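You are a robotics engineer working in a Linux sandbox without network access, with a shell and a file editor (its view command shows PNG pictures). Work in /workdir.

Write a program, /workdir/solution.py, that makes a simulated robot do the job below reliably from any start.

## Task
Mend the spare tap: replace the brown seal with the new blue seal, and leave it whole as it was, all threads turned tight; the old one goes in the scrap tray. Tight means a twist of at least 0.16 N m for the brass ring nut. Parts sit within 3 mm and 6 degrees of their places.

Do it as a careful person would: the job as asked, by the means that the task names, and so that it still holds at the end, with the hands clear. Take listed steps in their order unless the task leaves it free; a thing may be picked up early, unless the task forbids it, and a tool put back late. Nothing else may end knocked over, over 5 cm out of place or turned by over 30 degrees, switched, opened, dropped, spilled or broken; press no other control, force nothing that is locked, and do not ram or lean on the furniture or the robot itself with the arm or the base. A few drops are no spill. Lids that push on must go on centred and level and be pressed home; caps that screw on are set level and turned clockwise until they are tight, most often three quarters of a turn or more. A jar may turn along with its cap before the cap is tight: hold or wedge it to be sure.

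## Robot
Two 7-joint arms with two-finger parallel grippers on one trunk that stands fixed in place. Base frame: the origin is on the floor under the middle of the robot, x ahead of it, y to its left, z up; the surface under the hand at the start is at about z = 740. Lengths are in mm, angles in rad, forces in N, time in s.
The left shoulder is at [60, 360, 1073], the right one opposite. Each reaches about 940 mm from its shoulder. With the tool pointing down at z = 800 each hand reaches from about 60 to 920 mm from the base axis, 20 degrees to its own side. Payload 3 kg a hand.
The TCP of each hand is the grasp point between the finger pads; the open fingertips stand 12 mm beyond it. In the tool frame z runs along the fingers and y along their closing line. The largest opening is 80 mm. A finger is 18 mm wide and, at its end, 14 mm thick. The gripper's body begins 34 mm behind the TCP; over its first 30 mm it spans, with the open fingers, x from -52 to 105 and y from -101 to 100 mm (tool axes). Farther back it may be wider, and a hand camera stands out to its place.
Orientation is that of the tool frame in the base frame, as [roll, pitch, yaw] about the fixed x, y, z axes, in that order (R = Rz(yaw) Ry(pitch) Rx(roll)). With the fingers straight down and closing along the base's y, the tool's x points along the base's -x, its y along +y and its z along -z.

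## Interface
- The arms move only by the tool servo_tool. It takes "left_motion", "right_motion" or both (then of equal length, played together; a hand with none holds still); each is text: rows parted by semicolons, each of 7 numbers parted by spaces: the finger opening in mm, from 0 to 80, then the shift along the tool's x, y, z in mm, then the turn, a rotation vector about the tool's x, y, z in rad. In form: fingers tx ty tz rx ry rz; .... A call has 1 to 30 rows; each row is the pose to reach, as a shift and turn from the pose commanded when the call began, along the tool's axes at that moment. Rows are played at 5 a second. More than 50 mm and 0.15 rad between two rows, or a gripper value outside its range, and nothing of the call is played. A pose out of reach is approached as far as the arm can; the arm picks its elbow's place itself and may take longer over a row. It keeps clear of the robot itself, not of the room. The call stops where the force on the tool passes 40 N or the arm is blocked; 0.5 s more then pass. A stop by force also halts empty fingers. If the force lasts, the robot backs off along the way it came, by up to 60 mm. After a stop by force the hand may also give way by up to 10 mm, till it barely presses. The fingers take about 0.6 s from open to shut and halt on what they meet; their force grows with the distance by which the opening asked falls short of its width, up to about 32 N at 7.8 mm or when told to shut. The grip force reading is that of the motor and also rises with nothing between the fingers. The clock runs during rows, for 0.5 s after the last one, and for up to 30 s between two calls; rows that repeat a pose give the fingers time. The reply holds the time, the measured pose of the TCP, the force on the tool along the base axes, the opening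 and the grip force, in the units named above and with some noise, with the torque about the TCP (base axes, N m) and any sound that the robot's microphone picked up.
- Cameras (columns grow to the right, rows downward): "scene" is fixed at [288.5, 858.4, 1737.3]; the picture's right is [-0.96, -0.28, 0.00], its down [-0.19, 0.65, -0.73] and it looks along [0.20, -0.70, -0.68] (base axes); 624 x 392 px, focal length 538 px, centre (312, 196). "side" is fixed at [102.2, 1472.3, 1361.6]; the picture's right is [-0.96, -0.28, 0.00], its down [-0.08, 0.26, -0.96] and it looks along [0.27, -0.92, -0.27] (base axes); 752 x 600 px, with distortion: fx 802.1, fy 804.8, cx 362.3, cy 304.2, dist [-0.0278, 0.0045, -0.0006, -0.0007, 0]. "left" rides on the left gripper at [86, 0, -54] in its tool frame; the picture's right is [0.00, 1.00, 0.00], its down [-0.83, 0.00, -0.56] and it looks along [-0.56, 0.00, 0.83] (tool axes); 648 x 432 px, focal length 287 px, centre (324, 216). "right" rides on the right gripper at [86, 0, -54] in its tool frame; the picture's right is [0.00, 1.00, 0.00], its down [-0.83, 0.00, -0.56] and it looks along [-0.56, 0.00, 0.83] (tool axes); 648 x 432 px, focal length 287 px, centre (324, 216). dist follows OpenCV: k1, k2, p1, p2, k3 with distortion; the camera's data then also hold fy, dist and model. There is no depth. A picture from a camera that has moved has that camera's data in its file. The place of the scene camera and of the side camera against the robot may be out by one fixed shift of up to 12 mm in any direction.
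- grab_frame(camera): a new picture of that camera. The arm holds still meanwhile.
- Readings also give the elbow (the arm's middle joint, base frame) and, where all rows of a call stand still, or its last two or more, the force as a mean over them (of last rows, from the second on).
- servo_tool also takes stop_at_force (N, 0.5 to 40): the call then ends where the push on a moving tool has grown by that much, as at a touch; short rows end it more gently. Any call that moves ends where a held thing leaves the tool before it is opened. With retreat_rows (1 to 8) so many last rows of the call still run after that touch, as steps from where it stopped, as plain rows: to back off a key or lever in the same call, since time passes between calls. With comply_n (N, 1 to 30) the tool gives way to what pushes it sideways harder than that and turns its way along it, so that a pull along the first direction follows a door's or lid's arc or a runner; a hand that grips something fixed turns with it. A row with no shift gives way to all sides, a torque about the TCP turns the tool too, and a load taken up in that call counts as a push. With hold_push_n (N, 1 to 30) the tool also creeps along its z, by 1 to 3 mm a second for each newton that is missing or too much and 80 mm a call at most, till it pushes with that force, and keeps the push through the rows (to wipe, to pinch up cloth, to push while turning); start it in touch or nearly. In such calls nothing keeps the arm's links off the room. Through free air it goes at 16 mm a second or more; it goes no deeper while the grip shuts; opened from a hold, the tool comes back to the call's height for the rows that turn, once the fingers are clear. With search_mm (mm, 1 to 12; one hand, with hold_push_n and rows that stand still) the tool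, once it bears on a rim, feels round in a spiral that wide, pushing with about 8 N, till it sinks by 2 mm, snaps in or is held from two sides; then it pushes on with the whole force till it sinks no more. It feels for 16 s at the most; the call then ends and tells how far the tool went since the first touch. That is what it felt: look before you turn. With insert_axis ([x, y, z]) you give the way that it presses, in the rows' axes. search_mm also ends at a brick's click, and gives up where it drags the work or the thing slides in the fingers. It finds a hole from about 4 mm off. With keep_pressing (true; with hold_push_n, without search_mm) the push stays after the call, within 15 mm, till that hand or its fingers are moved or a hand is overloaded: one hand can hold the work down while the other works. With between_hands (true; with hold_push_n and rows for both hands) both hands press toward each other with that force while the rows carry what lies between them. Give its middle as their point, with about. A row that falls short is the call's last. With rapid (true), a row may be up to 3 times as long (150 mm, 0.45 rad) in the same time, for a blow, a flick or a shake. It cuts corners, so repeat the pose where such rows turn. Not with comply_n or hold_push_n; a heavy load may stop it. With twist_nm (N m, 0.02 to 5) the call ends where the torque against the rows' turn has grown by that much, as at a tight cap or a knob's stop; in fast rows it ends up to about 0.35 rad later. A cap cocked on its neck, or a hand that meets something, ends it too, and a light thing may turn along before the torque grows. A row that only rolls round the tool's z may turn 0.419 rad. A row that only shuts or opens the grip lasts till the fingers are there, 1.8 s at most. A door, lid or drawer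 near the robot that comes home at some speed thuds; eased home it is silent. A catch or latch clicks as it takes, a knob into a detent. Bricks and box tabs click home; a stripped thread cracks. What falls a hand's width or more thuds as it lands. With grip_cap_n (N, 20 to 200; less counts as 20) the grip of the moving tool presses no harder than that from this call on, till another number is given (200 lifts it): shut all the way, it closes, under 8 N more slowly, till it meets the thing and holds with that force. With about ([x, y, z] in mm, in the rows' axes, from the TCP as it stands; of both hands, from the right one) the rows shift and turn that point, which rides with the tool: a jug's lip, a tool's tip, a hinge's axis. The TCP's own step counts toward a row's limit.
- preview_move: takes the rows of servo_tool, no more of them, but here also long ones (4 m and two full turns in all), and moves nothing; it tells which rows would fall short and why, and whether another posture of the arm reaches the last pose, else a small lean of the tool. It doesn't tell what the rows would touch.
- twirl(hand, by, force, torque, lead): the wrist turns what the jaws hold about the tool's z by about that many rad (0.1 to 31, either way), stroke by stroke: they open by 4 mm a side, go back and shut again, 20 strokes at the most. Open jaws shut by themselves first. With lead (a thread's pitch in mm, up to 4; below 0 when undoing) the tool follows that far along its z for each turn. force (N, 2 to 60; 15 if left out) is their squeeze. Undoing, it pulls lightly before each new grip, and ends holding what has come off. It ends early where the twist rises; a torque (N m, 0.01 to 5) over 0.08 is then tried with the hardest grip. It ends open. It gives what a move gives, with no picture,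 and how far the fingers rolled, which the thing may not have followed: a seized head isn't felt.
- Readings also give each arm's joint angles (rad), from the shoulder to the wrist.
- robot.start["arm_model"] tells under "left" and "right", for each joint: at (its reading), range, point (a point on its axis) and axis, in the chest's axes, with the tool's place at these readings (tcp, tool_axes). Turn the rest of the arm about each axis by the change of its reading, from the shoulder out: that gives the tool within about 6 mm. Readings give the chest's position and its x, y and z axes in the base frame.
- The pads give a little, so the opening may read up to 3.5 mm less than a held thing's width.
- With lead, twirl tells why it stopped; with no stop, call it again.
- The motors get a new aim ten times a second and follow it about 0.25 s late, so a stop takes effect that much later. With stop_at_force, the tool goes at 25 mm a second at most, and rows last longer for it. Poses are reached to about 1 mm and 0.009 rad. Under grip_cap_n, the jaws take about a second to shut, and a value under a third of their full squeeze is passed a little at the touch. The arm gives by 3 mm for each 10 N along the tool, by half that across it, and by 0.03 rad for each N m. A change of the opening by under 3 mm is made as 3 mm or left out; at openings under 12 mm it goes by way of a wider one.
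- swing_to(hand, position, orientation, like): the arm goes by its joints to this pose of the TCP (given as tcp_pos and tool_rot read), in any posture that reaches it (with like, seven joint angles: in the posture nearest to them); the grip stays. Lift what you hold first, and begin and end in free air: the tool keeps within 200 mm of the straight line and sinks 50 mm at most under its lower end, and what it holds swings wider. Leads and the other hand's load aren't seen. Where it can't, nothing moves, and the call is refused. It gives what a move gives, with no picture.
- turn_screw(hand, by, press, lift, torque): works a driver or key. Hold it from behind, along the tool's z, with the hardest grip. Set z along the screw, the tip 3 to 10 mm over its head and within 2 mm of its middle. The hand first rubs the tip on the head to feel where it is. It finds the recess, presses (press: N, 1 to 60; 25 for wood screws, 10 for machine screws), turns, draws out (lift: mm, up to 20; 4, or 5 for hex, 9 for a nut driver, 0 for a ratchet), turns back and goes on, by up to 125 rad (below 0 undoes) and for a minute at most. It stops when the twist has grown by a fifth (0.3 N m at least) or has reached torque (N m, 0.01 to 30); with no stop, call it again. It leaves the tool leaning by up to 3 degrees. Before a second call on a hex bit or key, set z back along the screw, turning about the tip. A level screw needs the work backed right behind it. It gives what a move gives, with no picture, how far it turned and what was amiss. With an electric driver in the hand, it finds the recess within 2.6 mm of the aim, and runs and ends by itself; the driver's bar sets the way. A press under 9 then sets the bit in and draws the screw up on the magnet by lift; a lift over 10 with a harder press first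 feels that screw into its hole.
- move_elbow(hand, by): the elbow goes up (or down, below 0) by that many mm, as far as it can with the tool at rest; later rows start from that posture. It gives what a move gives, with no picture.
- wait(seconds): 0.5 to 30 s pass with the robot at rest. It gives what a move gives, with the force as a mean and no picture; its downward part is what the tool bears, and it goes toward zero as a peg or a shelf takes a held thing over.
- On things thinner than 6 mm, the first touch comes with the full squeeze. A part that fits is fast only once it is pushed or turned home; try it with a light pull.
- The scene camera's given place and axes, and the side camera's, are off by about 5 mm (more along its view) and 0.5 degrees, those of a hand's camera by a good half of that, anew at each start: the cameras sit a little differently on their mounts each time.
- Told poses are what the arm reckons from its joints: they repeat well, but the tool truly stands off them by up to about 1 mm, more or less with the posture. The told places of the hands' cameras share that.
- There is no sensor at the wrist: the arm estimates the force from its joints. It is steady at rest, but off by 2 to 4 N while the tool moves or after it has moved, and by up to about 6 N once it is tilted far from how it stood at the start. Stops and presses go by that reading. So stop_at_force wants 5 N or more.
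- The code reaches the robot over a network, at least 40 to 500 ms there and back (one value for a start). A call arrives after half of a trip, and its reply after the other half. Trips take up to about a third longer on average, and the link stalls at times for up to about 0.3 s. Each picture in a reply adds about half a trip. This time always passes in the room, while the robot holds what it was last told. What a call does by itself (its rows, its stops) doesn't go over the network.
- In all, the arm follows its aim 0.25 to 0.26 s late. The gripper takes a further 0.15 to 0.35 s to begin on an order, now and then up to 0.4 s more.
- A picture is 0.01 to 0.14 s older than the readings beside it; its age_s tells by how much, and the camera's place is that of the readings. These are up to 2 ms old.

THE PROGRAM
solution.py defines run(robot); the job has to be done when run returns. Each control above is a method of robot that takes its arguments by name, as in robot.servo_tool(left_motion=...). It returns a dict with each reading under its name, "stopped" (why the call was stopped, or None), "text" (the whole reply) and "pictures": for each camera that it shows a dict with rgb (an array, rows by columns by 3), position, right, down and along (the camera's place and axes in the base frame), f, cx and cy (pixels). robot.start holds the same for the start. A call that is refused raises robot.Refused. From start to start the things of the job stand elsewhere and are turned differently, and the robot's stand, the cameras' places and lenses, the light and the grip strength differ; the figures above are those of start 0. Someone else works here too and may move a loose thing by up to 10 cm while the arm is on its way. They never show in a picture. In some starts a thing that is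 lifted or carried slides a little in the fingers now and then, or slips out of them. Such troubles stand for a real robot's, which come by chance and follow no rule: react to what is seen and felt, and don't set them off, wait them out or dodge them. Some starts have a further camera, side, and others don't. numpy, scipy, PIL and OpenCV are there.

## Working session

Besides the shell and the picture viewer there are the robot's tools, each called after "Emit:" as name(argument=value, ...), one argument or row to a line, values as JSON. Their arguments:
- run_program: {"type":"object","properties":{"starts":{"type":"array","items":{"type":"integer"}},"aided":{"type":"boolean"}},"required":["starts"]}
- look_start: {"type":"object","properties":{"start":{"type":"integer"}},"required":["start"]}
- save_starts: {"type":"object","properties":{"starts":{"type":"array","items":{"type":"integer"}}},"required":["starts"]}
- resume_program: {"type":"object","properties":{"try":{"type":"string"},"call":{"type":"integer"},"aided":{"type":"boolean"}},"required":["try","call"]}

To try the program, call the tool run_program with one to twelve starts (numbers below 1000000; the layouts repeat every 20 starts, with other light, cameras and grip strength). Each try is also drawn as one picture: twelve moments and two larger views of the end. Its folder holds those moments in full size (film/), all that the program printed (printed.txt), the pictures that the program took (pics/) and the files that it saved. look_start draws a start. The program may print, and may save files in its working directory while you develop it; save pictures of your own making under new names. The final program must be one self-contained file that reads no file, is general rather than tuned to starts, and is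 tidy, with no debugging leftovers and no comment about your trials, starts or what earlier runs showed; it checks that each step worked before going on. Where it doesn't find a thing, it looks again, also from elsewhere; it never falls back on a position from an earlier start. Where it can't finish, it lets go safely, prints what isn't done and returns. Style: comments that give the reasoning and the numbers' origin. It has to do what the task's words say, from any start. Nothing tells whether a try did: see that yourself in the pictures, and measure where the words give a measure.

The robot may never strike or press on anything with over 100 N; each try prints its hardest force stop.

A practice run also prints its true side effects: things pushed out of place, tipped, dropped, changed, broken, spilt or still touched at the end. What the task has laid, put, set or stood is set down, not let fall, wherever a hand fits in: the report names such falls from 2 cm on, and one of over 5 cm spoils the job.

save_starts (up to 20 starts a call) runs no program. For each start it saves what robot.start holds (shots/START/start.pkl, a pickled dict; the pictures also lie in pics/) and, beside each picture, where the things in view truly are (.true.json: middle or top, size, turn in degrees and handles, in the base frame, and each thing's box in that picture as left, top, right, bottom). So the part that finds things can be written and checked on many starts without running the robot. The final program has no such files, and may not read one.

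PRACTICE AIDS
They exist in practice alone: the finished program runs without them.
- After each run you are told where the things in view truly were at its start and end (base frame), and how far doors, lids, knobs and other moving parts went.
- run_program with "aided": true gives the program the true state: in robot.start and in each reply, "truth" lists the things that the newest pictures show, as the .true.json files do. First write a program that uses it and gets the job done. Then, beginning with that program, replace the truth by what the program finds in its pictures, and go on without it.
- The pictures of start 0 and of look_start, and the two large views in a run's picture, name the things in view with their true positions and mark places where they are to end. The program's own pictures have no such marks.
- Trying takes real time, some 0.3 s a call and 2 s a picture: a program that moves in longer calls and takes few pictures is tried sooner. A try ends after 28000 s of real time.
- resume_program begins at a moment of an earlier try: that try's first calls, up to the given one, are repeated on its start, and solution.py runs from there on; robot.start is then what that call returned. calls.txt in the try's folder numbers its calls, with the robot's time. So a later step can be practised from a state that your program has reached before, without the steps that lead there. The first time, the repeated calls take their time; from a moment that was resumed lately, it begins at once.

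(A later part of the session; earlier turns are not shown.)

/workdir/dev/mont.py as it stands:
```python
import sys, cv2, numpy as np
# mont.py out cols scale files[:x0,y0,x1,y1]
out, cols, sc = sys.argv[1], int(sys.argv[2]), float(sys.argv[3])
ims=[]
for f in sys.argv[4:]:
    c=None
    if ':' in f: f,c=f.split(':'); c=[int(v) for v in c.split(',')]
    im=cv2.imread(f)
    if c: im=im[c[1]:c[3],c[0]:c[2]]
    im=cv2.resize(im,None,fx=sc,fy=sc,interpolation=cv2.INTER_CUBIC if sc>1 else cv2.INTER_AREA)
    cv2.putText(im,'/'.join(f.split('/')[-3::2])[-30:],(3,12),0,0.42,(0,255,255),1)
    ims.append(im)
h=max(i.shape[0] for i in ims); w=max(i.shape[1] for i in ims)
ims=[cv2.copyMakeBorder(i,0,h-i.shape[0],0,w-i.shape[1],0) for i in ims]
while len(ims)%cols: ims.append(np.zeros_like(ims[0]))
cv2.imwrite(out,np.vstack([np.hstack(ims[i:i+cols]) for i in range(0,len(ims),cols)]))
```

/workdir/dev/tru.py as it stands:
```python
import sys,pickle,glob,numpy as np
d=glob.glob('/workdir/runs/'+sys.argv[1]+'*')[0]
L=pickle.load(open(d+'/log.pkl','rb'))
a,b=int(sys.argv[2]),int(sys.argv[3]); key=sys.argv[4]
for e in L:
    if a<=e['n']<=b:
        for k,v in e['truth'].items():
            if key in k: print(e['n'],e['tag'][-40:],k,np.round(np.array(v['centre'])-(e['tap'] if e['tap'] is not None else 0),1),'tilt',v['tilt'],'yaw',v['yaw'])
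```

Emit:
run_program(
  starts=[68,69,70,71,72,73,74,75,76,77,78,79],
  aided=true,
)

```text
start 68: the program ran to its end; ended at 663 s after 294 calls; force stops 0; side effects: none; picture: runs/088_start68/film.png
truly, at the start (base frame, mm): foot gasket middle [735.0, -200.0, 777.0], turned -90.0 degrees; foot flange middle [735.0, -200.0, 785.0], turned -90.0 degrees; blue seal middle [600.0, 11.0, 756.0], turned -119.0 degrees; swivel spout middle [671.0, -155.0, 839.0], turned 145.0 degrees; slip ring middle [735.0, -199.0, 840.0], turned -90.0 degrees; dome cover middle [735.0, -200.0, 856.0], turned -90.0 degrees; chrome handle middle [735.0, -237.0, 887.0], turned -90.0 degrees; brown seal middle [735.0, -200.0, 795.0], turned -90.0 degrees; scrap top [805.0, 10.0, 744.0], turned -90.0 degrees; ring rest middle [634.0, 73.0, 746.0], turned -119.0 degrees; swan neck spout middle [725.0, 280.0, 810.0], turned -90.0 degrees; clear housing middle [615.0, 380.0, 804.0], turned -90.0 degrees; blue knob middle [625.0, 290.0, 753.0], turned -90.0 degrees; clear housing middle [715.0, 380.0, 804.0], turned -90.0 degrees
truly, at the end (base frame, mm): foot gasket middle [735.0, -200.0, 777.0], turned -90.0 degrees; foot flange middle [735.0, -200.0, 785.0], turned -90.0 degrees; blue seal middle [735.0, -199.0, 795.0], turned 56.0 degrees; swivel spout middle [671.0, -154.0, 839.0], turned 145.0 degrees; slip ring middle [735.0, -199.0, 839.0], turned -126.0 degrees; dome cover middle [735.0, -200.0, 856.0], turned -90.0 degrees; chrome handle middle [735.0, -237.0, 887.0], turned -90.0 degrees; brown seal middle [803.0, 10.0, 748.0], turned -94.0 degrees; scrap top [805.0, 10.0, 744.0], turned -90.0 degrees; leaflet middle [972.0, -200.0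, 873.0], turned -89.0 degrees; clear housing middle [615.0, 380.0, 804.0], turned -90.0 degrees; scrap tray middle [805.0, 10.0, 751.0], turned -90.0 degrees; clear housing middle [715.0, 380.0, 804.0], turned -90.0 degrees; ring rest middle [631.0, 73.0, 746.0], turned -120.0 degrees; blue knob middle [625.0, 290.0, 753.0], turned -90.0 degrees; filter base middle [715.0, 650.0, 774.0], turned -90.0 degrees
  @174 blue seal at [-135.  211.  752.] err [-0.   0.7  0. ] lean 0/0 head 0/-119 score 0.83
The tap is mended.
t=663 calls=294

start 69: the program ran to its end; ended at 703 s after 323 calls; force stops 0; side effects: none; picture: runs/088_start69/film.png
truly, at the start (base frame, mm): foot gasket middle [685.0, -100.0, 777.0], turned -90.0 degrees; foot flange middle [685.0, -100.0, 785.0], turned -90.0 degrees; blue seal middle [546.0, -15.0, 756.0], turned -97.0 degrees; swivel spout middle [621.0, -55.0, 839.0], turned 145.0 degrees; slip ring middle [685.0, -99.0, 840.0], turned -90.0 degrees; dome cover middle [685.0, -100.0, 856.0], turned -90.0 degrees; chrome handle middle [685.0, -137.0, 887.0], turned -90.0 degrees; brown seal middle [685.0, -100.0, 795.0], turned -90.0 degrees; scrap top [755.0, 110.0, 744.0], turned -90.0 degrees; ring rest middle [555.0, 54.0, 746.0], turned -97.0 degrees; swan neck spout middle [675.0, 380.0, 810.0], turned -90.0 degrees; scrap tray middle [755.0, 110.0, 751.0], turned -90.0 degrees; blue knob middle [575.0, 390.0, 753.0], turned -90.0 degrees; clear housing middle [565.0, 480.0, 804.0], turned -90.0 degrees; clear housing middle [665.0, 480.0, 804.0], turned -90.0 degrees
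truly, at the end (base frame, mm): foot gasket middle [685.0, -100.0, 777.0], turned -90.0 degrees; foot flange middle [685.0, -100.0, 785.0], turned -88.0 degrees; blue seal middle [685.0, -100.0, 795.0], turned 79.0 degrees; swivel spout middle [621.0, -55.0, 839.0], turned 145.0 degrees; slip ring middle [685.0, -100.0, 839.0], turned -118.0 degrees; dome cover middle [685.0, -100.0, 856.0], turned -91.0 degrees; chrome handle middle [685.0, -137.0, 887.0], turned -90.0 degrees; brown seal middle [754.0, 123.0, 748.0], turned -86.0 degrees; scrap top [755.0, 110.0, 744.0], turned -90.0 degrees; clear housing middle [565.0, 480.0, 804.0], turned -90.0 degrees; leaflet middle [925.0, -20.0, 873.0], turned -88.0 degrees; ring rest middle [551.0, 55.0, 746.0], turned -99.0 degrees; scrap tray middle [755.0, 110.0, 751.0], turned -90.0 degrees; clear housing middle [665.0, 480.0, 804.0], turned -90.0 degrees; blue knob middle [575.0, 390.0, 753.0], turned -90.0 degrees; swan neck spout middle [675.0, 380.0, 810.0], turned -90.0 degrees
Trying to take off the ring nut: the ring nut slipped out of the fingers.
  @107 ring nut at [ -0.  -0. 847.] err [-0.1 -0.2 -1.1] lean 0/0 head 0/27 score 0.70
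  @201 blue seal at [-140.   85.  752.] err [-0.6 -0.6  0. ] lean 0/0 head -0/-97 score 0.82
The tap is mended.
t=703 calls=323

start 70: the program ran to its end; ended at 709 s after 302 calls; force stops 0; side effects: none; picture: runs/088_start70/film.png
truly, at the start (base frame, mm): foot gasket middle [735.0, -50.0, 777.0], turned -90.0 degrees; foot flange middle [735.0, -50.0, 785.0], turned -90.0 degrees; blue seal middle [536.0, 96.0, 756.0], turned -87.0 degrees; swivel spout middle [671.0, -5.0, 839.0], turned 145.0 degrees; slip ring middle [735.0, -50.0, 840.0], turned -90.0 degrees; dome cover middle [735.0, -50.0, 856.0], turned -90.0 degrees; chrome handle middle [735.0, -87.0, 887.0], turned -90.0 degrees; brown seal middle [735.0, -50.0, 795.0], turned -90.0 degrees; scrap top [805.0, 160.0, 744.0], turned -90.0 degrees; clear housing middle [615.0, 530.0, 804.0], turned -90.0 degrees; swan neck spout middle [725.0, 429.0, 810.0], turned -90.0 degrees; blue knob middle [625.0, 440.0, 753.0], turned -90.0 degrees; clear housing middle [715.0, 530.0, 804.0], turned -90.0 degrees; ring rest middle [531.0, 166.0, 746.0], turned -87.0 degrees; clear housing middle [815.0, 530.0, 804.0], turned -90.0 degrees; scrap tray middle [805.0, 160.0, 751.0], turned -90.0 degrees
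truly, at the end (base frame, mm): foot gasket middle [735.0, -51.0, 777.0], turned -88.0 degrees; foot flange middle [735.0, -51.0, 785.0], turned -88.0 degrees; blue seal middle [735.0, -50.0, 795.0], turned 95.0 degrees; swivel spout middle [670.0, -6.0, 839.0], turned 146.0 degrees; slip ring middle [735.0, -50.0, 839.0], turned -124.0 degrees; dome cover middle [735.0, -50.0, 856.0], turned -90.0 degrees; chrome handle middle [735.0, -87.0, 887.0], turned -89.0 degrees; brown seal middle [804.0, 162.0, 748.0], turned -87.0 degrees; scrap top [805.0, 160.0, 744.0], turned -90.0 degrees; leaflet middle [968.0, -84.0, 873.0], turned -90.0 degrees; clear housing middle [615.0, 530.0, 804.0], turned -90.0 degrees; scrap tray middle [805.0, 160.0, 751.0], turned -90.0 degrees; blue knob middle [625.0, 440.0, 753.0], turned -90.0 degrees; clear housing middle [715.0, 530.0, 804.0], turned -90.0 degrees; ring rest middle [533.0, 166.0, 746.0], turned -86.0 degrees; swan neck spout middle [725.0, 429.0, 810.0], turned -90.0 degrees
  @183 blue seal at [-199.  145.  752.] err [-0.9 -0.3  0. ] lean 0/0 head 0/-87 score 0.82
The tap is mended.
t=709 calls=302

start 71: the program ran to its end; ended at 1522 s after 367 calls; force stops 0; side effects: none; picture: runs/088_start71/film.png
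truly, at the start (base frame, mm): foot gasket middle [735.0, -200.0, 777.0], turned -90.0 degrees; foot flange middle [735.0, -200.0, 785.0], turned -90.0 degrees; blue seal middle [547.0, -148.0, 756.0], turned -93.0 degrees; swivel spout middle [671.0, -155.0, 839.0], turned 145.0 degrees; slip ring middle [735.0, -200.0, 840.0], turned -90.0 degrees; dome cover middle [735.0, -200.0, 856.0], turned -90.0 degrees; chrome handle middle [735.0, -237.0, 887.0], turned -90.0 degrees; brown seal middle [735.0, -200.0, 795.0], turned -90.0 degrees; scrap top [805.0, 10.0, 744.0], turned -90.0 degrees; swan neck spout middle [725.0, 279.0, 810.0], turned -90.0 degrees; clear housing middle [615.0, 380.0, 804.0], turned -90.0 degrees; blue knob middle [625.0, 290.0, 753.0], turned -90.0 degrees; clear housing middle [715.0, 380.0, 804.0], turned -90.0 degrees; ring rest middle [551.0, -78.0, 746.0], turned -93.0 degrees; clear housing middle [815.0, 380.0, 804.0], turned -90.0 degrees; scrap tray middle [805.0, 10.0, 751.0], turned -90.0 degrees
truly, at the end (base frame, mm): foot gasket middle [735.0, -200.0, 777.0], turned -90.0 degrees; foot flange middle [735.0, -200.0, 785.0], turned -90.0 degrees; blue seal middle [547.0, -148.0, 756.0], turned -93.0 degrees; swivel spout middle [666.0, -161.0, 838.0], turned 150.0 degrees; slip ring middle [584.0, -294.0, 744.0], turned -135.0 degrees; brass ring nut middle [586.0, -370.0, 748.0], turned -105.0 degrees; dome cover middle [585.0, -445.0, 752.0], turned -145.0 degrees; chrome handle middle [585.0, -556.0, 758.0], turned -90.0 degrees; brown seal middle [735.0, -200.0, 795.0], turned -90.0 degrees; scrap top [805.0, 10.0, 744.0], turned -90.0 degrees; ring rest middle [551.0, -78.0, 746.0], turned -93.0 degrees; scrap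 tray middle [805.0, 10.0, 751.0], turned -90.0 degrees; clear housing middle [615.0, 380.0, 804.0], turned -90.0 degrees; swan neck spout middle [725.0, 279.0, 810.0], turned -90.0 degrees; blue knob middle [625.0, 290.0, 753.0], turned -90.0 degrees; leaflet middle [974.0, -191.0, 873.0], turned -91.0 degrees
Trying to take off the handle: the handle slipped out of the fingers.
  @55 handle at [ -79. -133.  740.] err [ 0.6 -0.8  0.3] lean 0/0 head 21/21 score 0.74
  @79 handle at [-300.  -41.  740.] err [-0.2 -0.   0.3] lean 0/0 head -89/-89 score 0.85
Trying to take off the spout: the spout slipped out of the fingers.
Trying to take off the spout: the spout is not to be seen.
Trying to take off the spout: the spout is not to be seen.
Trying to take off the spout: the spout is not to be seen.
Trying to take off the spout: the spout is not to be seen.
Trying to take off the spout: the spout is not to be seen.
Trying to take off the spout: the spout is not to be seen.
Trying to take off the spout: the spout is not to be seen.
Trying to take off the spout: the spout is not to be seen.
Trying to take off the spout: the spout is not to be seen.
Not done: take off the spout; put the brown seal in the scrap tray; put on the blue seal; put on the spout; put on the slip ring; put on the ring nut; put on the dome; put on the handle; swing the spout back; swing the lever back.
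t=1522 calls=367

start 72: the program ran to its end; ended at 690 s after 323 calls; force stops 0; side effects: none; picture: runs/088_start72/film.png
truly, at the start (base frame, mm): foot gasket middle [685.0, -100.0, 777.0], turned -90.0 degrees; foot flange middle [685.0, -100.0, 785.0], turned -90.0 degrees; blue seal middle [541.0, 83.0, 756.0], turned -100.0 degrees; swivel spout middle [621.0, -55.0, 839.0], turned 145.0 degrees; slip ring middle [685.0, -99.0, 840.0], turned -90.0 degrees; dome cover middle [685.0, -100.0, 856.0], turned -90.0 degrees; chrome handle middle [685.0, -137.0, 887.0], turned -90.0 degrees; brown seal middle [685.0, -100.0, 795.0], turned -90.0 degrees; scrap top [755.0, 110.0, 744.0], turned -90.0 degrees; ring rest middle [553.0, 152.0, 746.0], turned -100.0 degrees; swan neck spout middle [675.0, 380.0, 810.0], turned -90.0 degrees; scrap tray middle [755.0, 110.0, 751.0], turned -90.0 degrees; blue knob middle [575.0, 390.0, 753.0], turned -90.0 degrees; clear housing middle [565.0, 480.0, 804.0], turned -90.0 degrees; clear housing middle [665.0, 480.0, 804.0], turned -90.0 degrees; clear housing middle [765.0, 480.0, 804.0], turned -90.0 degrees
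truly, at the end (base frame, mm): foot gasket middle [686.0, -100.0, 777.0], turned -90.0 degrees; foot flange middle [686.0, -100.0, 785.0], turned -90.0 degrees; blue seal middle [685.0, -100.0, 795.0], turned 79.0 degrees; swivel spout middle [620.0, -56.0, 839.0], turned 146.0 degrees; slip ring middle [686.0, -100.0, 839.0], turned -102.0 degrees; dome cover middle [685.0, -100.0, 856.0], turned -34.0 degrees; chrome handle middle [685.0, -137.0, 887.0], turned -89.0 degrees; brown seal middle [756.0, 112.0, 748.0], turned -86.0 degrees; scrap top [755.0, 110.0, 744.0], turned -90.0 degrees; leaflet middle [929.0, -100.0, 873.0], turned -90.0 degrees; clear housing middle [565.0, 480.0, 804.0], turned -90.0 degrees; scrap tray middle [755.0, 110.0, 751.0], turned -90.0 degrees; clear housing middle [665.0, 480.0, 804.0], turned -90.0 degrees; blue knob middle [575.0, 390.0, 753.0], turned -90.0 degrees; swan neck spout middle [675.0, 380.0, 810.0], turned -90.0 degrees; ring rest middle [555.0, 152.0, 746.0], turned -100.0 degrees
  @176 blue seal at [-144.  182.  752.] err [ 0.1 -1.   0. ] lean 0/0 head -0/-100 score 0.82
Trying to put on the dome: the dome is no longer where it was.
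  @278 dome at [ -80. -247.  740.] err [ 0.4 -0.3  0. ] lean 0/0 head 0/-150 score 0.73
The tap is mended.
t=690 calls=323

start 73: the program ran to its end; ended at 615 s after 292 calls; force stops 0; side effects: none; picture: runs/088_start73/film.png
truly, at the start (base frame, mm): foot gasket middle [685.0, -100.0, 777.0], turned -90.0 degrees; foot flange middle [685.0, -100.0, 785.0], turned -90.0 degrees; blue seal middle [630.0, 127.0, 756.0], turned -103.0 degrees; swivel spout middle [621.0, -55.0, 839.0], turned 145.0 degrees; slip ring middle [685.0, -100.0, 840.0], turned -90.0 degrees; dome cover middle [685.0, -100.0, 856.0], turned -90.0 degrees; chrome handle middle [685.0, -137.0, 887.0], turned -90.0 degrees; brown seal middle [685.0, -100.0, 795.0], turned -90.0 degrees; scrap top [755.0, 110.0, 744.0], turned -90.0 degrees; ring rest middle [645.0, 196.0, 746.0], turned -103.0 degrees; clear housing middle [565.0, 480.0, 804.0], turned -90.0 degrees; blue knob middle [575.0, 390.0, 753.0], turned -90.0 degrees; swan neck spout middle [675.0, 379.0, 810.0], turned -90.0 degrees; clear housing middle [665.0, 480.0, 804.0], turned -90.0 degrees
truly, at the end (base frame, mm): foot gasket middle [685.0, -100.0, 777.0], turned -90.0 degrees; foot flange middle [685.0, -100.0, 785.0], turned -90.0 degrees; blue seal middle [685.0, -100.0, 795.0], turned 78.0 degrees; swivel spout middle [621.0, -55.0, 839.0], turned 145.0 degrees; slip ring middle [685.0, -100.0, 839.0], turned -103.0 degrees; dome cover middle [685.0, -100.0, 856.0], turned -90.0 degrees; chrome handle middle [685.0, -137.0, 887.0], turned -90.0 degrees; brown seal middle [750.0, 113.0, 748.0], turned -88.0 degrees; scrap top [755.0, 110.0, 744.0], turned -90.0 degrees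; leaflet middle [922.0, -87.0, 873.0], turned -90.0 degrees; clear housing middle [565.0, 480.0, 804.0], turned -90.0 degrees; scrap tray middle [755.0, 110.0, 751.0], turned -90.0 degrees; clear housing middle [665.0, 480.0, 804.0], turned -90.0 degrees; blue knob middle [575.0, 390.0, 753.0], turned -90.0 degrees; swan neck spout middle [675.0, 379.0, 810.0], turned -90.0 degrees; ring rest middle [646.0, 196.0, 746.0], turned -102.0 degrees
  @174 blue seal at [-55. 228. 752.] err [-0.5 -0.1  0. ] lean 0/0 head 0/-103 score 0.83
The tap is mended.
t=615 calls=292

start 74: the program ran to its end; ended at 693 s after 341 calls; force stops 0; side effects: none; picture: runs/088_start74/film.png
truly, at the start (base frame, mm): foot gasket middle [685.0, -100.0, 777.0], turned -90.0 degrees; foot flange middle [685.0, -100.0, 785.0], turned -90.0 degrees; blue seal middle [531.0, -57.0, 756.0], turned -83.0 degrees; swivel spout middle [621.0, -55.0, 839.0], turned 145.0 degrees; slip ring middle [685.0, -100.0, 840.0], turned -90.0 degrees; dome cover middle [685.0, -100.0, 856.0], turned -90.0 degrees; chrome handle middle [685.0, -137.0, 887.0], turned -90.0 degrees; brown seal middle [685.0, -100.0, 795.0], turned -90.0 degrees; scrap top [755.0, 110.0, 744.0], turned -90.0 degrees; swan neck spout middle [675.0, 379.0, 810.0], turned -90.0 degrees; scrap tray middle [755.0, 110.0, 751.0], turned -90.0 degrees; blue knob middle [575.0, 390.0, 753.0], turned -90.0 degrees; clear housing middle [565.0, 480.0, 804.0], turned -90.0 degrees; clear housing middle [665.0, 480.0, 804.0], turned -90.0 degrees; ring rest middle [522.0, 12.0, 746.0], turned -83.0 degrees; clear housing middle [765.0, 480.0, 804.0], turned -90.0 degrees
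truly, at the end (base frame, mm): foot gasket middle [685.0, -100.0, 777.0], turned -90.0 degrees; foot flange middle [685.0, -99.0, 785.0], turned -91.0 degrees; blue seal middle [685.0, -100.0, 795.0], turned 99.0 degrees; swivel spout middle [621.0, -55.0, 839.0], turned 145.0 degrees; slip ring middle [685.0, -100.0, 839.0], turned -125.0 degrees; dome cover middle [685.0, -100.0, 856.0], turned -90.0 degrees; chrome handle middle [685.0, -137.0, 887.0], turned -90.0 degrees; brown seal middle [756.0, 116.0, 748.0], turned -87.0 degrees; scrap top [755.0, 110.0, 744.0], turned -90.0 degrees; leaflet middle [923.0, -105.0, 873.0], turned -91.0 degrees; clear housing middle [565.0, 480.0, 804.0], turned -90.0 degrees; ring rest middle [523.0, 13.0, 746.0], turned -82.0 degrees; scrap tray middle [755.0, 110.0, 751.0], turned -90.0 degrees; clear housing middle [665.0, 480.0, 804.0], turned -90.0 degrees; blue knob middle [575.0, 390.0, 753.0], turned -90.0 degrees; swan neck spout middle [675.0, 379.0, 810.0], turned -90.0 degrees
  @183 blue seal at [-154.   42.  752.] err [-0.1 -0.3  0. ] lean 0/0 head -0/-83 score 0.85
Trying to put on the ring nut: the ring nut slipped out of the fingers.
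  @275 ring nut at [-150. -170.  740.] err [ 0.7 -0.   0.5] lean 0/0 head 0/-99 score 0.78
The tap is mended.
t=693 calls=341

start 75: the program ran to its end; ended at 705 s after 358 calls; force stops 0; side effects: none; picture: runs/088_start75/film.png
truly, at the start (base frame, mm): foot gasket middle [685.0, -100.0, 777.0], turned -90.0 degrees; foot flange middle [685.0, -100.0, 785.0], turned -90.0 degrees; blue seal middle [483.0, -70.0, 756.0], turned -110.0 degrees; swivel spout middle [621.0, -55.0, 839.0], turned 145.0 degrees; slip ring middle [685.0, -99.0, 840.0], turned -90.0 degrees; dome cover middle [685.0, -100.0, 856.0], turned -90.0 degrees; chrome handle middle [685.0, -137.0, 887.0], turned -90.0 degrees; brown seal middle [685.0, -100.0, 795.0], turned -90.0 degrees; scrap top [755.0, 110.0, 744.0], turned -90.0 degrees; swan neck spout middle [675.0, 380.0, 810.0], turned -90.0 degrees; clear housing middle [565.0, 480.0, 804.0], turned -90.0 degrees; clear housing middle [665.0, 480.0, 804.0], turned -90.0 degrees; blue knob middle [575.0, 390.0, 753.0], turned -90.0 degrees; clear housing middle [765.0, 480.0, 804.0], turned -90.0 degrees; scrap tray middle [755.0, 110.0, 751.0], turned -90.0 degrees
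truly, at the end (base frame, mm): foot gasket middle [685.0, -100.0, 777.0], turned -90.0 degrees; foot flange middle [685.0, -100.0, 785.0], turned -90.0 degrees; blue seal middle [685.0, -99.0, 795.0], turned 69.0 degrees; swivel spout middle [621.0, -55.0, 839.0], turned 145.0 degrees; slip ring middle [685.0, -100.0, 839.0], turned -147.0 degrees; dome cover middle [685.0, -100.0, 856.0], turned -91.0 degrees; chrome handle middle [685.0, -137.0, 887.0], turned -90.0 degrees; brown seal middle [754.0, 114.0, 748.0], turned -90.0 degrees; scrap top [755.0, 110.0, 744.0], turned -90.0 degrees; leaflet middle [929.0, -100.0, 873.0], turned -90.0 degrees; clear housing middle [565.0, 480.0, 804.0], turned -90.0 degrees; ring rest middle [507.0, -3.0, 746.0], turned -110.0 degrees; scrap tray middle [755.0, 110.0, 751.0], turned -90.0 degrees; clear housing middle [665.0, 480.0, 804.0], turned -90.0 degrees; blue knob middle [575.0, 390.0, 753.0], turned -90.0 degrees; swan neck spout middle [675.0, 380.0, 810.0], turned -90.0 degrees
  @192 blue seal at [-202.   30.  752.] err [-0.5  1.1  0. ] lean 0/0 head -0/-110 score 0.83
Trying to put on the handle: the handle slipped out of the fingers.
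  @306 handle at [-152. -315.  740.] err [-1.7  0.1  0.3] lean 0/0 head -89/-89 score 0.68
Trying to put on the handle: the handle slipped out of the fingers.
  @327 handle at [-137. -341.  740.] err [-1.8  0.   0.3] lean 0/0 head -63/-63 score 0.77
The tap is mended.
t=705 calls=358

start 76: the program ran to its end; ended at 642 s after 293 calls; force stops 0; side effects: none; picture: runs/088_start76/film.png
truly, at the start (base frame, mm): foot gasket middle [685.0, -150.0, 777.0], turned -90.0 degrees; foot flange middle [685.0, -150.0, 785.0], turned -90.0 degrees; blue seal middle [501.0, -16.0, 756.0], turned -73.0 degrees; swivel spout middle [621.0, -105.0, 839.0], turned 145.0 degrees; slip ring middle [685.0, -150.0, 840.0], turned -90.0 degrees; dome cover middle [685.0, -150.0, 856.0], turned -90.0 degrees; chrome handle middle [685.0, -187.0, 887.0], turned -90.0 degrees; brown seal middle [685.0, -150.0, 795.0], turned -90.0 degrees; scrap top [755.0, 60.0, 744.0], turned -90.0 degrees; ring rest middle [480.0, 51.0, 746.0], turned -73.0 degrees
truly, at the end (base frame, mm): foot gasket middle [684.0, -150.0, 777.0], turned -90.0 degrees; foot flange middle [684.0, -150.0, 785.0], turned -90.0 degrees; blue seal middle [685.0, -150.0, 795.0], turned 103.0 degrees; swivel spout middle [621.0, -105.0, 839.0], turned 145.0 degrees; slip ring middle [685.0, -150.0, 839.0], turned -94.0 degrees; dome cover middle [685.0, -150.0, 856.0], turned -90.0 degrees; chrome handle middle [686.0, -187.0, 887.0], turned -89.0 degrees; brown seal middle [751.0, 68.0, 748.0], turned -89.0 degrees; scrap top [754.0, 60.0, 744.0], turned -90.0 degrees; leaflet middle [931.0, -166.0, 873.0], turned -90.0 degrees; clear housing middle [565.0, 430.0, 804.0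], turned -90.0 degrees; scrap tray middle [754.0, 60.0, 751.0], turned -90.0 degrees; clear housing middle [665.0, 430.0, 804.0], turned -90.0 degrees; blue knob middle [575.0, 340.0, 753.0], turned -90.0 degrees; ring rest middle [477.0, 52.0, 746.0], turned -74.0 degrees; swan neck spout middle [675.0, 329.0, 810.0], turned -90.0 degrees
  @174 blue seal at [-185.  134.  752.] err [-0.8  0.4  0. ] lean 0/0 head 0/-73 score 0.79
The tap is mended.
t=642 calls=293

start 77: the program ran to its end; ended at 654 s after 309 calls; force stops 0; side effects: none; picture: runs/088_start77/film.png
truly, at the start (base frame, mm): foot gasket middle [685.0, -100.0, 777.0], turned -90.0 degrees; foot flange middle [685.0, -100.0, 785.0], turned -90.0 degrees; blue seal middle [493.0, 6.0, 756.0], turned -127.0 degrees; swivel spout middle [621.0, -55.0, 839.0], turned 145.0 degrees; slip ring middle [685.0, -100.0, 840.0], turned -90.0 degrees; dome cover middle [685.0, -100.0, 856.0], turned -90.0 degrees; chrome handle middle [685.0, -137.0, 887.0], turned -90.0 degrees; brown seal middle [685.0, -100.0, 795.0], turned -90.0 degrees; scrap top [755.0, 110.0, 744.0], turned -90.0 degrees; ring rest middle [534.0, 62.0, 746.0], turned -127.0 degrees; swan neck spout middle [675.0, 379.0, 810.0], turned -90.0 degrees; scrap tray middle [755.0, 110.0, 751.0], turned -90.0 degrees; blue knob middle [575.0, 390.0, 753.0], turned -90.0 degrees; clear housing middle [565.0, 480.0, 804.0], turned -90.0 degrees; clear housing middle [665.0, 480.0, 804.0], turned -90.0 degrees
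truly, at the end (base frame, mm): foot gasket middle [685.0, -100.0, 777.0], turned -90.0 degrees; foot flange middle [685.0, -100.0, 785.0], turned -90.0 degrees; blue seal middle [685.0, -100.0, 795.0], turned 54.0 degrees; swivel spout middle [620.0, -56.0, 839.0], turned 145.0 degrees; slip ring middle [685.0, -100.0, 839.0], turned -57.0 degrees; dome cover middle [685.0, -100.0, 856.0], turned -90.0 degrees; chrome handle middle [685.0, -138.0, 887.0], turned -90.0 degrees; brown seal middle [753.0, 112.0, 748.0], turned -85.0 degrees; scrap top [755.0, 110.0, 744.0], turned -90.0 degrees; leaflet middle [920.0, -109.0, 873.0], turned -90.0 degrees; clear housing middle [565.0, 480.0, 804.0], turned -90.0 degrees; ring rest middle [534.0, 62.0, 746.0], turned -127.0 degrees; scrap tray middle [755.0, 110.0, 751.0], turned -90.0 degrees; clear housing middle [665.0, 480.0, 804.0], turned -90.0 degrees; blue knob middle [575.0, 390.0, 753.0], turned -90.0 degrees; swan neck spout middle [675.0, 379.0, 810.0], turned -90.0 degrees
  @174 blue seal at [-192.  106.  752.] err [-0.2 -1.1  0. ] lean 0/0 head 0/-127 score 0.82
Trying to put on the slip ring: the slip ring is no longer where it was.
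  @234 slip ring at [-198.  -43.  746.] err [-2.8 -1.2  5.8] lean 0/0 head -0/-136 score 0.80
The tap is mended.
t=654 calls=309

start 78: the program ran to its end; ended at 709 s after 336 calls; force stops 0; side effects: none; picture: runs/088_start78/film.png
truly, at the start (base frame, mm): foot gasket middle [735.0, -100.0, 777.0], turned -90.0 degrees; foot flange middle [735.0, -100.0, 785.0], turned -90.0 degrees; blue seal middle [586.0, -41.0, 756.0], turned -124.0 degrees; swivel spout middle [671.0, -55.0, 839.0], turned 145.0 degrees; slip ring middle [735.0, -100.0, 840.0], turned -90.0 degrees; dome cover middle [735.0, -100.0, 856.0], turned -90.0 degrees; chrome handle middle [735.0, -137.0, 887.0], turned -90.0 degrees; brown seal middle [735.0, -100.0, 795.0], turned -90.0 degrees; scrap top [805.0, 110.0, 744.0], turned -90.0 degrees; ring rest middle [625.0, 17.0, 746.0], turned -124.0 degrees; swan neck spout middle [725.0, 379.0, 810.0], turned -90.0 degrees; blue knob middle [625.0, 390.0, 753.0], turned -90.0 degrees
truly, at the end (base frame, mm): foot gasket middle [735.0, -100.0, 777.0], turned -90.0 degrees; foot flange middle [735.0, -100.0, 785.0], turned -90.0 degrees; blue seal middle [735.0, -100.0, 795.0], turned 178.0 degrees; swivel spout middle [671.0, -55.0, 839.0], turned 145.0 degrees; slip ring middle [735.0, -100.0, 839.0], turned -86.0 degrees; dome cover middle [735.0, -100.0, 856.0], turned -91.0 degrees; chrome handle middle [734.0, -137.0, 887.0], turned -90.0 degrees; brown seal middle [803.0, 112.0, 748.0], turned -91.0 degrees; scrap top [805.0, 110.0, 744.0], turned -90.0 degrees; leaflet middle [983.0, -108.0, 873.0], turned -90.0 degrees; ring rest middle [627.0, 18.0, 746.0], turned -124.0 degrees; clear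 housing middle [615.0, 480.0, 804.0], turned -90.0 degrees; scrap tray middle [805.0, 110.0, 751.0], turned -90.0 degrees; clear housing middle [715.0, 480.0, 804.0], turned -90.0 degrees; blue knob middle [625.0, 390.0, 753.0], turned -90.0 degrees; swan neck spout middle [725.0, 379.0, 810.0], turned -90.0 degrees
  @174 blue seal at [-149.   59.  752.] err [-0.2 -0.1  0. ] lean 0/0 head 0/-124 score 0.83
Trying to put on the blue seal: the blue seal slipped out of the fingers.
  @195 blue seal at [-152.   60.  752.] err [-0.6 -0.3  0. ] lean 0/0 head -0/-126 score 0.84
Trying to put on the blue seal: the blue seal slipped out of the fingers.
  @215 blue seal at [-150.   62.  752.] err [-1.  -0.4  0. ] lean 0/0 head -0/-121 score 0.85
The tap is mended.
t=709 calls=336

start 79: the program ran to its end; ended at 627 s after 310 calls; force stops 0; side effects: none; picture: runs/088_start79/film.png
truly, at the start (base frame, mm): foot gasket middle [685.0, -100.0, 777.0], turned -90.0 degrees; foot flange middle [685.0, -100.0, 785.0], turned -90.0 degrees; blue seal middle [564.0, -33.0, 756.0], turned -109.0 degrees; swivel spout middle [621.0, -55.0, 839.0], turned 145.0 degrees; slip ring middle [685.0, -99.0, 840.0], turned -90.0 degrees; dome cover middle [685.0, -100.0, 856.0], turned -90.0 degrees; chrome handle middle [685.0, -137.0, 887.0], turned -90.0 degrees; brown seal middle [685.0, -100.0, 795.0], turned -90.0 degrees; scrap top [755.0, 110.0, 744.0], turned -90.0 degrees; swan neck spout middle [675.0, 380.0, 810.0], turned -90.0 degrees; clear housing middle [665.0, 480.0, 804.0], turned -90.0 degrees; clear housing middle [565.0, 480.0, 804.0], turned -90.0 degrees; clear housing middle [765.0, 480.0, 804.0], turned -90.0 degrees; blue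 knob middle [575.0, 390.0, 753.0], turned -90.0 degrees
truly, at the end (base frame, mm): foot gasket middle [686.0, -100.0, 777.0], turned -90.0 degrees; foot flange middle [686.0, -100.0, 785.0], turned -90.0 degrees; blue seal middle [685.0, -100.0, 795.0], turned 38.0 degrees; swivel spout middle [620.0, -55.0, 839.0], turned 146.0 degrees; slip ring middle [685.0, -99.0, 839.0], turned -102.0 degrees; dome cover middle [685.0, -100.0, 856.0], turned -91.0 degrees; chrome handle middle [685.0, -137.0, 887.0], turned -89.0 degrees; brown seal middle [755.0, 111.0, 748.0], turned -97.0 degrees; scrap top [755.0, 110.0, 744.0], turned -90.0 degrees; leaflet middle [930.0, -106.0, 873.0], turned -91.0 degrees; clear housing middle [565.0, 480.0, 804.0], turned -90.0 degrees; ring rest middle [589.0, 34.0, 746.0], turned -109.0 degrees; scrap tray middle [755.0, 110.0, 751.0], turned -90.0 degrees; clear housing middle [665.0, 480.0, 804.0], turned -90.0 degrees; blue knob middle [575.0, 390.0, 753.0], turned -90.0 degrees; swan neck spout middle [675.0, 380.0, 810.0], turned -90.0 degrees
  @174 blue seal at [-121.   67.  752.] err [ 0.8 -0.4  0. ] lean 0/0 head -0/-109 score 0.87
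The tap is mended.
t=627 calls=310
```

```bash
cd /workdir; grep -n "take off the spout" runs/088_start71/trace.txt | head -3; cat dev/tr.sh; awk '/## [0-9]+ take off the spout/{f=1} f{print; n++} n>32{exit}' runs/088_start71/trace.txt | cut -c1-230; cat dev/lab.py | head -40; cat dev/pic.py
```

```text
180:## 167 take off the spout
189:Trying to take off the spout: the spout slipped out of the fingers.
213:Trying to take off the spout: the spout is not to be seen.
#!/bin/bash
# tr.sh RUN FROM TO : compact trace between two call numbers
awk -v a=$2 -v b=$3 '{n=($1=="##")?$2:$1} n ~ /^[0-9]+$/ {c=n+0} c>=a && c<=b' /workdir/runs/$1*/trace.txt | sed -E "s/[a-z_]+\/([a-z_]+\/[a-z_]+) /\1 /; s/^([0-9]+) ([a-z_]+\/)+([a-z_]+\/[a-z_]+) /\1 \3 /; s/the force on the tool changed.*(\[|$)/TOUCH /; s/ +/ /g; s/\[ /[/g; s/'stop_at_force': /f/; s/ Tz [-0-9.]+//" | cut -c1-${4:-170}
## 167 take off the spout
168 take_off/fetch/lift_spout/hover/travel r t338 [-50.4  35.  945.5] [145.1   0.1  -0.1] F [ 0.  -3.   2.4] Tz -0.04 gap 45.0 E271,-323,1318   
169 take_off/fetch/lift_spout/view PIC right
170 take_off/fetch/lift_spout/travel r t339 [-55.   30.3 864.1] [150.6  -0.2   0. ] F [-0.3 -1.8  1.1] Tz 0.07 gap 45.0 E298,-325,1293   
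171 take_off/fetch/lift_spout/grasp/feel r t342 [-55.2  30.4 839. ] [150.5  -0.2   0. ] F [-0.5 -1.   1.7] Tz -0.04 gap 45.0 E308,-323,1282 {'stop_at_force': 8}  
172 take_off/fetch/lift_spout/grasp/fingers r t343 [-55.3  30.9 839.4] [150.6  -0.2   0.1] F [-0.9  0.7  2.3] Tz 0.1 gap 18.9 E308,-323,1282   
173 take_off/fetch/lift_spout r t344 [-54.3  30.  844.6] [150.4   0.   -1.9] F [-1.9  0.  -1.9] Tz 0.01 gap 18.9 E309,-325,1281   
174 take_off/fetch/lift_spout r t347 [-53.3  29.9 893.5] [150.3  -0.1  -1.8] F [-1.  -0.5 -0.4] Tz -0.09 gap 0.0 E291,-329,1302  r10 the held thing left the tool; the commanded pose is now the measur 
175 take_off/fetch/lift_spout/fingers r t348 [-53.2  29.9 893.4] [150.3  -0.1  -1.8] F [-0.9 -0.9 -0.3] Tz 0.0 gap 0.0 E291,-329,1302   
Trying to take off the spout: the spout slipped out of the fingers.
176 let_go/fingers r t350 [-53.2  29.9 893.4] [150.3  -0.1  -1.8] F [-0.9 -1.1 -0.5] Tz 0.0 gap 76.5 E291,-329,1302   
177 let_go/rise r t351 [-53.9  29.9 944.5] [150.3  -0.1  -1.9] F [-0.6 -1.2  0. ] Tz 0.03 gap 76.5 E272,-331,1320   
178 take_off/fetch/_lo/locate/look_on_posts/look_round/travel r t356 [ 13.   44.4 944. ] [23.  -0.   2.3] F [-1.4 -1.1 -0.5] Tz -0.05 gap 76.5 E308,-278,1268   
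179 take_off/fetch/_lo/locate/look_on_posts/look_round/travel r t358 [ -7.2   2.  944.5] [-11.9   0.1   3.2] F [-0.2 -0.1 -0.2] Tz 0.03 gap 76.5 E291,-286,1292   
180 take_off/fetch/_lo/locate/look_on_posts/look_round/view PIC right
181 take_off/fetch/_lo/locate/look_on_posts/look_round/travel r t362 [ -0.5  -8.  944.4] [85.   0.1  2.9] F [-0.8 -0.1  1.3] Tz 0.03 gap 76.5 E295,-313,1294   
182 take_off/fetch/_lo/locate/look_on_posts/look_round/view PIC right
183 take_off/fetch/_lo/locate/look_on_bench/sightings/overview/swing/rise r t372 [  -0.7   -7.8 1004.4] [84.8  0.1  2.9] F [-1. -1.  0.] Tz -0.03 gap 76.5 E282,-315,1309   
184 take_off/fetch/_lo/locate/look_on_bench/sightings/overview/swing r t375 [-135.8   60.  1084. ] [ 0.1  0.1 25.9] F [ 0.1 -1.2  0.9] Tz -0.01 gap 76.5 E245,-301,1335 {'position': [598.7360314205213, -139.7532987402759, 1083.6775
185 take_off/fetch/_lo/locate/look_on_bench/sightings/overview/swing/travel r t376 [-135.8   60.  1084. ] [ 0.2  0.1 25.9] F [-0.1 -1.4  1.3] Tz -0.06 gap 76.5 E245,-301,1335   
186 take_off/fetch/_lo/locate/look_on_bench/sightings/overview/view PIC right
187 take_off/fetch/_lo/locate/look_on_bench/look_down/travel r t380 [-93.2  63.1 989.4] [101.3   0.3  22.1] F [0.4 1.2 1.5] Tz 0.04 gap 76.5 E240,-294,1336   
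188 take_off/fetch/_lo/locate/look_on_bench/look_down/view PIC right
189 take_off/fetch/_lo/locate/look_on_bench/look_round/travel r t414 [-87.   30.7 919.8] [-8.4  0.1  3.6] F [0.3 0.2 0.1] Tz 0.04 gap 76.5 E253,-302,1329   
190 take_off/fetch/_lo/locate/look_on_bench/look_round/view PIC right
191 take_off/fetch/_lo/locate/look_on_bench/look_round/travel r t419 [-48.4  -4.2 919.6] [102.1   0.1   3.4] F [ 0.3 -1.6 -0.8] Tz 0.05 gap 76.5 E277,-340,1316   
192 take_off/fetch/_lo/locate/look_on_bench/look_round/view PIC right
193 take_off/fetch/_lo/locate/look_on_bench/sightings/overview/swing/rise r t451 [ -48.4   -4.9 1004.1] [101.8   0.2   3.4] F [-0.9 -0.7  0.2] Tz -0.08 gap 76.5 E249,-340,1337   
194 take_off/fetch/_lo/locate/look_on_bench/sightings/overview/swing r t453 [-136.  -280.2 1083.5] [-0.1  0.  25.9] F [-0.7 -1.1  1. ] Tz 0.06 gap 76.5 E228,-390,1350 {'position': [598.7360314205213, -479.7532987402759, 1083.67752
195 take_off/fetch/_lo/locate/look_on_bench/sightings/overview/swing/travel r t454 [-135.9 -280.1 1083.5] [ 0.1  0.  26. ] F [-0.8 -0.8  1.2] Tz 0.06 gap 76.5 E229,-390,1351   
196 take_off/fetch/_lo/locate/look_on_bench/sightings/overview/view PIC right
197 take_off/fetch/_lo/locate/look_on_bench/look_down/travel r t458 [-96.1 166.6 989.8] [109.7   0.4  21.9] F [ 0.2 -2.8  0.4] Tz 0.0 gap 76.5 E263,-260,1308   
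198 take_off/fetch/_lo/locate/look_on_bench/look_down/view PIC right
# helpers for offline work on logged runs
import sys, glob, pickle, json, time
import numpy as np, cv2
sys.path.insert(0,'/workdir/dev')
exec(''.join(open(f).read() for f in sorted(glob.glob('/workdir/src/*.py'))))
np.set_printoptions(precision=1, suppress=True, linewidth=200)
NAMES = {'handle': 'chrome handle', 'dome': 'dome cover', 'ring nut': 'ring nut', 'slip ring': 'slip ring', 'spout': 'swivel spout', 'brown seal': 'brown seal', 'blue seal': 'blue seal'}
def load(run):
    d='/workdir/runs/'+run
    L=pickle.load(open(d+'/log.pkl','rb')); pics=sorted(glob.glob(d+'/pics/*.png')); pics=pics[len(pics)-len(L):]
    for e,p in zip(L,pics): e['file']=p; e['run']=run
    return L
def view_of(e):
    j=json.load(open(e['file'][:-4]+'.json')); j=j.get('camera',j) if isinstance(j.get('camera'),dict) else j
    j['rgb']=cv2.imread(e['file'])[:,:,::-1]
    shift=e['shift'] if e['shift'] is not None else np.array(j['position'])-e['at']-e['axes']@CAMERA
    return View(j,shift,e['mount'])
def truth(e,name):
    t=[v for k,v in e['truth'].items() if NAMES.get(name,name) in k]
    return t[0] if t else None
def draw(v,shape,p,size=150,sc=2,text=''):
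    P,T,_=outline(shape,p,v.eye); px=v.project(p.base+P); c=np.clip(px.mean(0),-50,[700,480]).astype(int)
    im=cv2.resize(np.pad(v.rgb[:,:,::-1],((300,300),(300,300),(0,0)))[c[1]+300-size//2:c[1]+300+size//2,c[0]+300-size//2:c[0]+300+size//2].astype(np.uint8),None,fx=sc,fy=sc,interpolation=cv2.INTER_CUBIC)
    for q in px: cv2.circle(im,tuple(np.round((q-c+size//2+0.5)*sc-0.5).astype(int).tolist()),1,(0,255,0),-1)
    cv2.putText(im,text,(3,12),0,0.42,(0,255,255),1)
    return im
def crop(v,point,size=150,sc=2,text=''):
    c=np.clip(v.project(point),-50,[700,480]).astype(int)
    im=cv2.resize(np.pad(v.rgb[:,:,::-1],((300,300),(300,300),(0,0)))[c[1]+300-size//2:c[1]+300+size//2,c[0]+300-size//2:c[0]+300+size//2].astype(np.uint8),None,fx=sc,fy=sc,interpolation=cv2.INTER_CUBIC)
    cv2.putText(im,text,(3,12),0,0.42,(0,255,255),1)
    return im
def sheet(ims,n=5,f='/tmp/m.png'):
    ims=list(ims)
    while len(ims)%n: ims.append(ims[0]*0)
    cv2.imwrite(f,np.vstack([np.hstack(ims[i:i+n]) for i in range(0,len(ims),n)]))
def ortho(views,centre,half=(420,760),sc=0.8):
    xs=np.arange(half[0],-half[0],-1/sc); ys=np.arange(half[1],-half[1],-1/sc)
    P=np.stack([*np.meshgrid(xs+centre[0],ys+centre[1],indexing='ij'),np.full((len(xs),len(ys)),TABLE)],-1)
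    out=np.zeros(P.shape,np.float32); best=np.full(P.shape[:2],1e9)
    for v in views:
# pic.py RUN N : file name of the picture taken at call N
import pickle,glob,sys
def files(run):
    d=glob.glob('/workdir/runs/'+run+'*')[0] if not run.endswith('/') else '/workdir/runs/'+run
    L=pickle.load(open(d+'/log.pkl','rb')); pics=sorted(glob.glob(d+'/pics/*.png')); pics=pics[len(pics)-len(L):]
    return {e['n']:p for e,p in zip(L,pics)}
if __name__=='__main__':
    f=files(sys.argv[1]); print(' '.join(f[int(n)] for n in sys.argv[2:]))
```

```bash
cd /workdir; python dev/mont.py /tmp/m.png 2 1 $(python dev/pic.py 088_start71 169 180 182 188); python dev/tru.py 088_start71 160 200 swivel; cat dev/h8.py
```

```text
163 take_off/park/lay/_cl/check_load/view swivel spout [-65.9  43.8 838. ] tilt 2 yaw 146.0
169 take_off/fetch/lift_spout/view swivel spout [-65.9  43.8 838. ] tilt 2 yaw 146.0
180 _lo/locate/look_on_posts/look_round/view swivel spout [-68.9  38.8 838. ] tilt 2 yaw 150.0
182 _lo/locate/look_on_posts/look_round/view swivel spout [-68.9  38.8 838. ] tilt 2 yaw 150.0
186 te/look_on_bench/sightings/overview/view swivel spout [-68.9  38.8 838. ] tilt 2 yaw 150.0
188 /_lo/locate/look_on_bench/look_down/view swivel spout [-68.9  38.8 838. ] tilt 2 yaw 150.0
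190 _lo/locate/look_on_bench/look_round/view swivel spout [-68.9  38.8 838. ] tilt 2 yaw 150.0
192 _lo/locate/look_on_bench/look_round/view swivel spout [-68.9  38.8 838. ] tilt 2 yaw 150.0
196 te/look_on_bench/sightings/overview/view swivel spout [-68.9  38.8 838. ] tilt 2 yaw 150.0
198 /_lo/locate/look_on_bench/look_down/view swivel spout [-68.9  38.8 838. ] tilt 2 yaw 150.0
200 _lo/locate/look_on_posts/look_round/view swivel spout [-68.9  38.8 838. ] tilt 2 yaw 150.0
exec(open('/workdir/dev/lab.py').read())
import os,re
from multiprocessing import Pool
P={p.name:p for p in (HANDLE,DOME,NUT,SLIP_RING,SPOUT,OLD_SEAL,NEW_SEAL)}
cases=[]
for d in sorted(glob.glob('/workdir/runs/*')):
    run=os.path.basename(d)
    if int(run[:3])<int(sys.argv[1]) or not os.path.exists(d+'/log.pkl') or not os.path.exists(d+'/trace.txt'): continue
    try: L=load(run)
    except Exception: continue
    tr=open(d+'/trace.txt').read().split('\n')
    es=[e for e in L if 'look_on_posts' in e['tag']]
    for a,b in zip(es[::2],es[1::2]):
        step=[l for l in tr if l.startswith('##') and int(l.split()[1])<a['n']]
        name=[n for n in NAMES if n in step[-1]][0] if step else 'blue seal'
        if len(sys.argv)>2 and sys.argv[2] not in name: continue
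        if apart(a['at'],a['tap'])>60: continue
        cases.append((run,a,b,name,truth(a,name) or truth(b,name)))
def one(c):
    run,a,b,name,t=c
    views=[view_of(a),view_of(b)]; part=P[name]
    p=find_on_post(views,part,at_height(a['tap'],part.seat),STEM_TOP)
    on=t and apart(np.array(t['centre']),a['tap'])<(25 if not part.shape.rods else 95) and t['centre'][2]>785
    cc=p and p.at(*{'handle': [37.2, 0, 18.3], 'spout': [78, 0, 41.5]}.get(part.name, [0, 0, part.face[1] / 2]))
    bad=(bool(on)!=bool(p)) or (on and np.linalg.norm(cc-t['centre'])>3)
    return '%s %s %d %s %s -> %s'%('BAD' if bad else '   ',run,a['n'],name,(np.round(np.array(t['centre'])-a['tap']).tolist(),t['tilt']) if on else 'off',p and ('err %s lean %.0f score %.2f'%(cc-t['centre'] if t else '',p.lean,p.score)))
cv2.setNumThreads(1)
with Pool(os.cpu_count()) as pool: print('\n'.join(pool.map(one,cases)))
```

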